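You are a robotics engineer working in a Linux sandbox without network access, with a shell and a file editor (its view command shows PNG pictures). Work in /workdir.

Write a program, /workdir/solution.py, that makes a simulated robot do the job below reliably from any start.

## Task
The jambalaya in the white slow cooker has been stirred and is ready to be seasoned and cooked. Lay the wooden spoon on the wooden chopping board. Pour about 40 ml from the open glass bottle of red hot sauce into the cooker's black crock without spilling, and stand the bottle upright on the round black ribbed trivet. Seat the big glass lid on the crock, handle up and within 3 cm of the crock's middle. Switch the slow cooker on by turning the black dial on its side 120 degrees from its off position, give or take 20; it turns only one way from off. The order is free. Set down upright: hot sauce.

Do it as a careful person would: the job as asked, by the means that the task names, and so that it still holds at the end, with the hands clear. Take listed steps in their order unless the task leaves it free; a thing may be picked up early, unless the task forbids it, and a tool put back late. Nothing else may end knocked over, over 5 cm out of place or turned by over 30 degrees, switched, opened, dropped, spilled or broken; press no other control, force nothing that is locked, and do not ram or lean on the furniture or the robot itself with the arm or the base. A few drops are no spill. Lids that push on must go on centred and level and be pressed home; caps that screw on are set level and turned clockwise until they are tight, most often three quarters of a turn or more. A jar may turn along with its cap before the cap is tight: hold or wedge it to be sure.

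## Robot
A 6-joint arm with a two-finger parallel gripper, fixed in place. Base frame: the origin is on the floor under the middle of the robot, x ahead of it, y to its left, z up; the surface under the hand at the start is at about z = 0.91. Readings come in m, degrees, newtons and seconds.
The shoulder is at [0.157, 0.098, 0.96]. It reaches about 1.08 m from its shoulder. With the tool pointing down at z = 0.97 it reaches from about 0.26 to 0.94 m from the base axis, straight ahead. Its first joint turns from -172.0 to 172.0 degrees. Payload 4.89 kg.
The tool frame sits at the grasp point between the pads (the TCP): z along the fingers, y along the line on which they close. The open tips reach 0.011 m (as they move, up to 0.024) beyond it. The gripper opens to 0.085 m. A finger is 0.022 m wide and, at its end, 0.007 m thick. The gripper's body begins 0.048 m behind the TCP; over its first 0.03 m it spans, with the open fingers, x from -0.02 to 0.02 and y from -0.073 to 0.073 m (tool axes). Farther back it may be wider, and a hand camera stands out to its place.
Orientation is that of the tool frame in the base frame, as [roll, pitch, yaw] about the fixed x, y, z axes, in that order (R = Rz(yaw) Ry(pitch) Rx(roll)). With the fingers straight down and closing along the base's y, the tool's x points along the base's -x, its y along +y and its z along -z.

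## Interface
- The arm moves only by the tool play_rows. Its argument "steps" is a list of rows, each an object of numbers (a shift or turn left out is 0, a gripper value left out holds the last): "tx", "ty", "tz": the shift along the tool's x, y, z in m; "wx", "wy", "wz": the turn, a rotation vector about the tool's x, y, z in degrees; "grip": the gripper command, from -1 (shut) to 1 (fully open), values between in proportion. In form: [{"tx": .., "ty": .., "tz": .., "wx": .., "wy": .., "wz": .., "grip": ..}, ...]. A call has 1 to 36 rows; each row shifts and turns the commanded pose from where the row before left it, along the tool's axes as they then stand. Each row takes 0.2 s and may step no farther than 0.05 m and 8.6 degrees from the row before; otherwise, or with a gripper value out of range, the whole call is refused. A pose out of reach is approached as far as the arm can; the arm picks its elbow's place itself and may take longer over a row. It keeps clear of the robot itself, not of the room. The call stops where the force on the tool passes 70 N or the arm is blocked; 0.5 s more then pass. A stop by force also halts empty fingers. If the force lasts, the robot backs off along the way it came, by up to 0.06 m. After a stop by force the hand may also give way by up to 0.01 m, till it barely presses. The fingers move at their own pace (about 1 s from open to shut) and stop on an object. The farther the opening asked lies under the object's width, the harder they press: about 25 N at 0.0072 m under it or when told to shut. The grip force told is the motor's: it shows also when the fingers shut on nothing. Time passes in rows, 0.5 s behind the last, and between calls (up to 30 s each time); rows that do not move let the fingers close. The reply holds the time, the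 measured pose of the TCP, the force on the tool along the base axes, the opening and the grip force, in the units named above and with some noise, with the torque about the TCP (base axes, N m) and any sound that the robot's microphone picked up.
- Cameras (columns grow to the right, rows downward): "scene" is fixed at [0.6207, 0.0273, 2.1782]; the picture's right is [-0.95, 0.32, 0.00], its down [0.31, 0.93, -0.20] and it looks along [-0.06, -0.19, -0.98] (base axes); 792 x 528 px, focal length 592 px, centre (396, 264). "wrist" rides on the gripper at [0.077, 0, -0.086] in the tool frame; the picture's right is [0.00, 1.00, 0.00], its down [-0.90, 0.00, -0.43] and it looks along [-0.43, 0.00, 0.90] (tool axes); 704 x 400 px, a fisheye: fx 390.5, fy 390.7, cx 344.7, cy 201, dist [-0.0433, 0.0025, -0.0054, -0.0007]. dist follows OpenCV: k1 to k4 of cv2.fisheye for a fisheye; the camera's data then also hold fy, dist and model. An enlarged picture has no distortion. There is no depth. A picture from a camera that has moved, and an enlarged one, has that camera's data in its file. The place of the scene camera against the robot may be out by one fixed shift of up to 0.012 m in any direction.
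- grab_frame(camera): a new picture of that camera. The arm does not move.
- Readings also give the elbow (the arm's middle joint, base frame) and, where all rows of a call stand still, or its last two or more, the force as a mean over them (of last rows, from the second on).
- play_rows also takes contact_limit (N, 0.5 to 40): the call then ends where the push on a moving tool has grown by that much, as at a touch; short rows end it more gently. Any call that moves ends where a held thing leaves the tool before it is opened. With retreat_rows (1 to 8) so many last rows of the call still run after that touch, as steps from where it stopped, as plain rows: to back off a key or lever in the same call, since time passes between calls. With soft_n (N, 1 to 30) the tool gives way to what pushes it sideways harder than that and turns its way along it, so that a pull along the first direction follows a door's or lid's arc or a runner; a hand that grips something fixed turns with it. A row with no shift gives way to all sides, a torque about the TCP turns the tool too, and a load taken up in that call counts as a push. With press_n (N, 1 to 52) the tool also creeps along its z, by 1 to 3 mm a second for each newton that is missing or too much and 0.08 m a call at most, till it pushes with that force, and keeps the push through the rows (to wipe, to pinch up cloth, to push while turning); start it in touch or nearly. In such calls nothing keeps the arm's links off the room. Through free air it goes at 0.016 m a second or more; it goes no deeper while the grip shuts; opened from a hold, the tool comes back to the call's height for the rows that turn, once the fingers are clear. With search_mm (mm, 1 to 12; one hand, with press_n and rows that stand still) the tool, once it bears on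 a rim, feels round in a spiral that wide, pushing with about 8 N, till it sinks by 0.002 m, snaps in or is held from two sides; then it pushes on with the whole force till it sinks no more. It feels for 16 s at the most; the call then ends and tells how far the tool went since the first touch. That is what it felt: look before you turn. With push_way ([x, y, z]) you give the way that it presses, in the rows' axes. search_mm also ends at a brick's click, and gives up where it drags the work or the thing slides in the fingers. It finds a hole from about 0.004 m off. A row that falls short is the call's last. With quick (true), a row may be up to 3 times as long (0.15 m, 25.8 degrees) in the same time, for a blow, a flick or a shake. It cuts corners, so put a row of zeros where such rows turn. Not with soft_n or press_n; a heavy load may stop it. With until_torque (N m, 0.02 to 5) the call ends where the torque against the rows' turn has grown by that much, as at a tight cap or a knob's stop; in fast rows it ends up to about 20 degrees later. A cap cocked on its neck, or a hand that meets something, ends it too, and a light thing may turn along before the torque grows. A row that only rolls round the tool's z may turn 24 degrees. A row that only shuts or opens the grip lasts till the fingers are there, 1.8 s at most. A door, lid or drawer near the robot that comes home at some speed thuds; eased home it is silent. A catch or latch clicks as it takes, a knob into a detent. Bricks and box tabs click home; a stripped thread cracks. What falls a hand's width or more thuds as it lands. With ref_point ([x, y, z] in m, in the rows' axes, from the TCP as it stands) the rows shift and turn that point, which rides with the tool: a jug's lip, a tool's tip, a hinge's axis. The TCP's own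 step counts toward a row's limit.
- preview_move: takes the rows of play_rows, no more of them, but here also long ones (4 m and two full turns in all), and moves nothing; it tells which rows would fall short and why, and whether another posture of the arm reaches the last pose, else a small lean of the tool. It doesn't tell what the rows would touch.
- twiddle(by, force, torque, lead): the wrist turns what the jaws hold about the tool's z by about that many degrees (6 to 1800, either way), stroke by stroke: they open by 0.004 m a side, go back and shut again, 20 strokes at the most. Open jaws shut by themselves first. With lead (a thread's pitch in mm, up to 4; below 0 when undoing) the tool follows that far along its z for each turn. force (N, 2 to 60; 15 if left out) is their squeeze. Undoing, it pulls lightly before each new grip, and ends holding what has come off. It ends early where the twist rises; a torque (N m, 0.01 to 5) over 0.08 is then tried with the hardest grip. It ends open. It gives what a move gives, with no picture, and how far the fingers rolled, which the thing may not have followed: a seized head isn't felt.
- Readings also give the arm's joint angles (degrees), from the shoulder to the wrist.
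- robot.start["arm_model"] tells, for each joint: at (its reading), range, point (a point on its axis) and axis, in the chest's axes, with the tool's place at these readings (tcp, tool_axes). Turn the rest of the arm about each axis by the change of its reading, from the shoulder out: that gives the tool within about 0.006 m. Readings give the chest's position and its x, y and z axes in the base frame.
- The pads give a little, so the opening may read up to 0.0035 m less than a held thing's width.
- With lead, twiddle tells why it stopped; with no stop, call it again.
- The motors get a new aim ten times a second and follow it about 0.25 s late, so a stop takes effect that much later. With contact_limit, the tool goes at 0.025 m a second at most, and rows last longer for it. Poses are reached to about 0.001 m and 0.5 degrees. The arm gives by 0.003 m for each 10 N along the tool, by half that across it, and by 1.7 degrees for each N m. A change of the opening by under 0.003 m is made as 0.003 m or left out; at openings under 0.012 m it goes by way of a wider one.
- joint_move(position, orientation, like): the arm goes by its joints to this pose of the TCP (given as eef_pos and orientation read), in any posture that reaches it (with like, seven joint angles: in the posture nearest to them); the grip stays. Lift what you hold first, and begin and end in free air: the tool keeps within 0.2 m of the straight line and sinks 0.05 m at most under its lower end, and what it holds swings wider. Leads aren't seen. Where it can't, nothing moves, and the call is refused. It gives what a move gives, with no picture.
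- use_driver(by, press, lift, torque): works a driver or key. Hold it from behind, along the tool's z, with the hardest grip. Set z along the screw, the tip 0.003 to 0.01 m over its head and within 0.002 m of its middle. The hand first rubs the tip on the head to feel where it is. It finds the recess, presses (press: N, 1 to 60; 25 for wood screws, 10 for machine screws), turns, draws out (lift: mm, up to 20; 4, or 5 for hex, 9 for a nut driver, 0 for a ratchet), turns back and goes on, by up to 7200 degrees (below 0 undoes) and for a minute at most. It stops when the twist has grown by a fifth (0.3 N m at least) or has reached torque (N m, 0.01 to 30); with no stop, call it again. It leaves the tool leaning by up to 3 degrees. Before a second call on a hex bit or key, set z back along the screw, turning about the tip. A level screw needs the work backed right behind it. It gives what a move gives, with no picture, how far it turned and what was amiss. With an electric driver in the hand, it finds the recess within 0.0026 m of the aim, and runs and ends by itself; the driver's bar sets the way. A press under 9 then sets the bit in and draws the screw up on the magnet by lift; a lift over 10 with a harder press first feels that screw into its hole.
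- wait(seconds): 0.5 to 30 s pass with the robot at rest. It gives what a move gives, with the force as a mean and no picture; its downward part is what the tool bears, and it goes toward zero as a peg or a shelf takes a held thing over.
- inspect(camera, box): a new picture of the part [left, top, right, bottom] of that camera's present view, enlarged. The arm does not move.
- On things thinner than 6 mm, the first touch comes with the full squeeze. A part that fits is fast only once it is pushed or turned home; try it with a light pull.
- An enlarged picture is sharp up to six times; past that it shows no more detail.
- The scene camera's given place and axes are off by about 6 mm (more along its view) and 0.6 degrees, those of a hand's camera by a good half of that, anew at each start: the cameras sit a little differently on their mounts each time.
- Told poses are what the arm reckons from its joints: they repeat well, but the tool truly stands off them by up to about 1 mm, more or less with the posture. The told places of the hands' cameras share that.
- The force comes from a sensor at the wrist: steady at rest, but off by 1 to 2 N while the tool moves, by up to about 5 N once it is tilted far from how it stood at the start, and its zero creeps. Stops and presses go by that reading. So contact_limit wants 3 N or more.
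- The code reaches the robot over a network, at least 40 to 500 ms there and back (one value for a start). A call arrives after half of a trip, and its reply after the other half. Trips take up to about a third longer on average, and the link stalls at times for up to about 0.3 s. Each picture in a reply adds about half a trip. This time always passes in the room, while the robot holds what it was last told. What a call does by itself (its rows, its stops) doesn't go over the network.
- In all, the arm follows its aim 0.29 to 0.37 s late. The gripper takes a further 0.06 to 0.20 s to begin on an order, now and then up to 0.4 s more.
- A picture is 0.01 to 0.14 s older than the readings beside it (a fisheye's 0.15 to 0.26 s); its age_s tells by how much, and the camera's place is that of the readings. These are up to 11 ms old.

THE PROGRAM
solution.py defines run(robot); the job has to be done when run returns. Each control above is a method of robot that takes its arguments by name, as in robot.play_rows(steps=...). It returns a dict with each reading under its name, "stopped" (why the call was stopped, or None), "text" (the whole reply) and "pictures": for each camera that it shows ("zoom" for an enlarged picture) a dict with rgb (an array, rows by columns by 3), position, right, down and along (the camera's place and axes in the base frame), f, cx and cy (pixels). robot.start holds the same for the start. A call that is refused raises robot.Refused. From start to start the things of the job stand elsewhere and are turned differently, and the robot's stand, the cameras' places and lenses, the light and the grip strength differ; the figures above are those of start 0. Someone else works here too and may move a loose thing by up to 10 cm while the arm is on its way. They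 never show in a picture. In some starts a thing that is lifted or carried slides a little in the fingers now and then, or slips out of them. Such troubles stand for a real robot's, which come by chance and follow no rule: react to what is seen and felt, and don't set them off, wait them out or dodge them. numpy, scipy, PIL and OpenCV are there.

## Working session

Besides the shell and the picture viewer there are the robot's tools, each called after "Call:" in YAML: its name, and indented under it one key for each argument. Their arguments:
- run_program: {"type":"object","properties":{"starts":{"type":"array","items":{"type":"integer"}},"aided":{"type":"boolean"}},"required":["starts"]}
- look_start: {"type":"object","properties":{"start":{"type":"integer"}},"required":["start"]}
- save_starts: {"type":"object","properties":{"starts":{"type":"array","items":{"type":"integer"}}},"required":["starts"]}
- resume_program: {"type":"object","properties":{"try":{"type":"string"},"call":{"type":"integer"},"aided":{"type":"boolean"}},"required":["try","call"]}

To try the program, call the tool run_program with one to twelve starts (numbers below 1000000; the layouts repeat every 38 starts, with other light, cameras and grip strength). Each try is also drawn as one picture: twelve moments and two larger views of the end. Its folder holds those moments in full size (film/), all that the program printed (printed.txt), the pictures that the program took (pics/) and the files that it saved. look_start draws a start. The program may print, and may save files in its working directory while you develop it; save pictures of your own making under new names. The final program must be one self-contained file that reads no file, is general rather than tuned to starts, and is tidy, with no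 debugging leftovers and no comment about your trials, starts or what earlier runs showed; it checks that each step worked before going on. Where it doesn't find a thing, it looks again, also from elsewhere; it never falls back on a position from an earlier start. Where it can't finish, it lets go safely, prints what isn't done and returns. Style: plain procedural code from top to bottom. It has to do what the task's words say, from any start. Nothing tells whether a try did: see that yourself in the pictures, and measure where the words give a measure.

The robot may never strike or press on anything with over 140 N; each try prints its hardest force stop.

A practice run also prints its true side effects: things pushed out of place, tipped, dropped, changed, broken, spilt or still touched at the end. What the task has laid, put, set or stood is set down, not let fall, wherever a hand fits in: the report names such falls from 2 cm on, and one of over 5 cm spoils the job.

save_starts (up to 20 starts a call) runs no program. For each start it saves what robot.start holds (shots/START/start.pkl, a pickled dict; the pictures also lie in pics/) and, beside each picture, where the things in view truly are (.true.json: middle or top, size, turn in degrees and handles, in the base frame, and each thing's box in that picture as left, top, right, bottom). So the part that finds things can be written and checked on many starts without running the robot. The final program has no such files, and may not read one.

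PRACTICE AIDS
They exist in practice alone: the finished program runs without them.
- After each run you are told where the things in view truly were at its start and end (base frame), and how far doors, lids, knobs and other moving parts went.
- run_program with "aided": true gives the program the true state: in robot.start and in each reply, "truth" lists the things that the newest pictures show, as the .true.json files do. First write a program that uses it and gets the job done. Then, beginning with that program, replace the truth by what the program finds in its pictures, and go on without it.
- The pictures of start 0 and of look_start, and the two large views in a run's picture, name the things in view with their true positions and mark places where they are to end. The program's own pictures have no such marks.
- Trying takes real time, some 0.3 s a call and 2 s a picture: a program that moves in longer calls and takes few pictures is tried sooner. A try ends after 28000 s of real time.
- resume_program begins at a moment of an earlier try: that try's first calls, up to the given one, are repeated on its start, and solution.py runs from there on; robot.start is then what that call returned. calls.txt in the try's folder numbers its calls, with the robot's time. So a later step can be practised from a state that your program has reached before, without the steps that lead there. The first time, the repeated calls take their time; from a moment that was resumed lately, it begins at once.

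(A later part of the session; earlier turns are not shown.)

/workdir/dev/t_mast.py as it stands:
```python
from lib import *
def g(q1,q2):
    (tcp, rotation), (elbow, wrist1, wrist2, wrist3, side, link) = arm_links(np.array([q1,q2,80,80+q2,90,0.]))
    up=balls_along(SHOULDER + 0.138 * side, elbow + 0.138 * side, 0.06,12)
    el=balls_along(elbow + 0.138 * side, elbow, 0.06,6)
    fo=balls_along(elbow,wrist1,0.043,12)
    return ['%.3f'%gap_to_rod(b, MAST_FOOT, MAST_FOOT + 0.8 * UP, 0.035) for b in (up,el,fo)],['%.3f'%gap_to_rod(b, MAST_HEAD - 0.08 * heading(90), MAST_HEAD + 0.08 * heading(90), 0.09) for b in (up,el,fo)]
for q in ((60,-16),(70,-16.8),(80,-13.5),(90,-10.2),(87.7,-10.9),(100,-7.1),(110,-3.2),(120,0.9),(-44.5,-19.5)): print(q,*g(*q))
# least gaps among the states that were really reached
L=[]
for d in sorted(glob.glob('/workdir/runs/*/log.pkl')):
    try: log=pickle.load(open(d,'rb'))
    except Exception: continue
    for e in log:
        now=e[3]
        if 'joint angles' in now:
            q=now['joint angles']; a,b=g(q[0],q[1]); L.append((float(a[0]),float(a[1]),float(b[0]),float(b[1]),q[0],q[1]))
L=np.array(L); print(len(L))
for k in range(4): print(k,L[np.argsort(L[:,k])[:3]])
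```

```bash
cd /workdir/dev && sed -i 's/        now=e\[3\]/        now=e[3] if len(e)>3 and isinstance(e[3],dict) else {}/' t_mast.py && timeout 550 python t_mast.py | tail -13; sed -n 60,100p fake.py; cat spy.py
```

```text
1380
0 [[  0.071   0.052   0.076   0.037  65.5   -11.4  ]
 [  0.073   0.029   0.09    0.041  56.8   -15.4  ]
 [  0.077   0.043   0.084   0.038  59.4   -13.3  ]]
1 [[   0.156    0.023    0.114    0.06  -101.8     22.9  ]
 [   0.104    0.025    0.105    0.044   45.7    -16.3  ]
 [   0.105    0.026    0.105    0.044   45.5    -16.1  ]]
2 [[ 0.085  0.084  0.067  0.047 82.3   -3.3  ]
 [ 0.096  0.093  0.073  0.048 77.2   -3.4  ]
 [ 0.101  0.097  0.075  0.048 74.5   -3.6  ]]
3 [[  0.071   0.052   0.076   0.037  65.5   -11.4  ]
 [  0.088   0.048   0.087   0.038  56.8   -12.8  ]
 [  0.113   0.064   0.093   0.038  51.8   -10.8  ]]
        if shift:
            RAD={'bottle':0.03,'trivet':0.09,'lid':0.115,'board':0.16,'crock':0.16}
            k=rng.choice(['bottle','trivet','lid','board'])
            for _ in range(100):
                p=T[k][0]+heading(rng.uniform(0,360))*shift
                edge=(turn(UP,161-T['crock'][1])@(p-T['crock'][0]))[0]
                if all(apart(p,T[o][0])>RAD[k]+RAD[o] for o in RAD if o!=k) and edge>-0.46+0.5*RAD[k]: T[k]=(p,T[k][1]); note=f'{k} at {p[:2].round(2)}'; break
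        CUR=T; V[0]=rng.uniform(80,140); A[0]=0; R=Fake(r,T); t=time.time(); print(s,note,end=' ')
        try: run(R)
        except Exception: traceback.print_exc(limit=-3)
        print('      rows',R.rows,'room %.3f'%R.minroom[0],R.minroom[1:],'%.1fs'%(time.time()-t))


# ---------------------------------------------------------------- development only: logging against the truth
import pickle,sys,traceback
np.set_printoptions(suppress=True,linewidth=200,precision=3)
NAMES={'stoneware crock':'crock','bamboo spoon':'spoon','chopping board':'board','hot sauce bottle':'bottle','trivet':'trivet','glass lid':'lid','heat dial':'dial'}
def _stack():
    f=sys._getframe(); out=[]; job=None; name=''
    while f:
        if 'job' in f.f_locals and f.f_code.co_name not in('_stack','w','<genexpr>','<listcomp>'):
            job=f.f_locals['job']; out.append(f.f_code.co_name)
            if not name and f.f_code.co_name in('find','take'): name=f.f_locals['name']
        f=f.f_back
    return [o for o in out if o not in('look','pause','follow','move','run')],name,job
class Spy:
    def __init__(s,robot):
        s.robot=robot; s.Refused=robot.Refused; s.start=robot.start; s.T={}; s.calls=[]; s.pics=[]; s.n=0; s.last={}; s.now=robot.start
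        s.take('start',robot.start)
    def take(s,name,r):
        for t in r.get('truth',[]) or []:
            if t['name'] in NAMES: s.T[NAMES[t['name']]]={**s.T.get(NAMES[t['name']],{}),**t}
        if 'eef_pos' in r: s.now=r
        stack,thing,job=_stack(); where='<'.join(stack)
        tag=(stack[0] if stack else 'start')+'_'+thing+('+'+job.holding if job and job.holding else '')
        now={k:v for k,v in s.now.items() if k not in('pictures','truth','arm_model','text')}
        s.calls.append((s.n,name+' '+where,now,dict(s.T)))
        st=job and {k:pickle.loads(pickle.dumps(v)) for k,v in vars(job).items() if k not in('robot','now')}
        for cam,c in (r.get('pictures') or {}).items(): s.pics.append((tag+':'+cam,c,dict(s.T),now,s.n,st))
        tcp=np.array(now['eef_pos']); R=Rotation.from_euler('xyz',now['orientation'],degrees=True).as_matrix()
        for k,t in s.T.items():
            if k=='dial': continue
            p=np.array(t['top'] if k in('board','trivet') else t['centre']); rel=R.T@(p-tcp); held=bool(job and job.holding==k and now['gripper_force']>5)
            if k in s.last:
                p0,rel0,held0,t0,tcp0=s.last[k]
                if held and held0:
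                    if np.linalg.norm(rel-rel0)>0.0035: print(f'   !! call {s.n} t={now["time_s"]} {where} {k} SLID in hand',(rel-rel0).round(4),'tilt',t.get('tilt'),'foot',t.get('foot_top_z'))
                elif np.linalg.norm(p-p0)>0.0035 and not (held and not held0) and not (held0 and np.linalg.norm(p-p0)<0.009): print(f'   !! call {s.n} t={now["time_s"]} {name} {where} {k} MOVED',p0,'->',p,'yaw',t0['yaw'],t['yaw'],'tilt',t.get('tilt'),'held',held0,held,'tcp',tcp0,tcp,'dist %.3f %.3f'%(np.linalg.norm(tcp0-p0),np.linalg.norm(tcp-p0)))
            s.last[k]=(p,rel,held,t,tcp)
        if r.get('heard'): print(f'   .. call {s.n} heard',r['heard'])
        if r.get('stopped'): print(f'   .. call {s.n} {where} tcp',tcp,r['stopped'][:70],now['ft_force'],now['opening'])
        s.n+=1
    def __getattr__(s,name):
        f=getattr(s.robot,name)
        def g(**kw):
            r=f(**kw); s.take(name,r); return r
        return g
    def save(s):
        pickle.dump(s.pics,open('log.pkl','wb')); pickle.dump(s.calls,open('calls.pkl','wb'))
def _watch(fn,after):
    f=globals()[fn]
    def w(*a,**k):
        r=f(*a,**k); after(r,*a); return r
    globals()[fn]=w
_fits=[None]
_watch('search',lambda r,*a:_fits.__setitem__(0,r))
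def _spot(r,job,name,picture,guess=None,*a):
    t=job.robot.T.get(name); f=_fits[0]; s=f'{job.robot.n} spot {name} (hold {job.holding}) off {r if r is None else round(r,3)} '+(' '.join('%.2f'%x.score for x in f))+(' seen %.2f'%f[0].seen if f else '')
    if t and f:
        e=(f[0].place-np.array(t.get('centre',t.get('top'))))[:2]; d=unit((f[0].place-picture['position'])[:2])
        s+=' err along %.1f side %.1f'%(e@d*1e3,(d[0]*e[1]-d[1]*e[0])*1e3)+(' yaw %.1f'%wrap(angle_of(f[0].pose[1][:,0])-t['yaw'],360 if name=='spoon' else 180) if name in('spoon','board','crock') else '')
    print(s)
_watch('spot',_spot)
_watch('handle_direction',lambda r,*a:print('   handle',r,'true',SPY.T.get('lid',{}).get('yaw',np.nan)%180))
_watch('sauce_left',lambda r,job:print(f'{job.robot.n} sauce',r and round(r,1),'tilt %.1f'%np.degrees(np.arccos(compose(tool_pose(job),job.grip)[1][2,2])),'true tilt',SPY.T.get('bottle',{}).get('tilt')))
_watch('tip',lambda r,job,d,t:print('      tip %.1f'%t))
_watch('pointer_angle',lambda r,*a:print('   pointer',wrap(r+90),'true',SPY.T.get('dial',{}).get('now')))
_watch('dial_reach',lambda r,job,d:print('      dial reach',r[:2]))
_watch('take',lambda r,job,n,*a:print(f'{job.robot.n} took {n} width',job.now['opening'],'force',job.now['gripper_force'],'mount',job.mount*1e3,'%.2f'%job.mount_score))
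_watch('put',lambda r,job,*p:print(f'{job.robot.n} put t=',job.now['time_s']))
_run=run
def run(robot):
    global SPY
    SPY=Spy(robot)
    try: _run(SPY)
    finally: SPY.save()
_lean=check_lean
def check_lean(job):
    g=job.grip; m=bottle_tilt(job); _lean(job); print('   lean %.1f'%turn_between(g[1],job.grip[1])[1],'true %.0f'%(SPY.T.get('bottle',{}).get('tilt',np.nan)-m))
```

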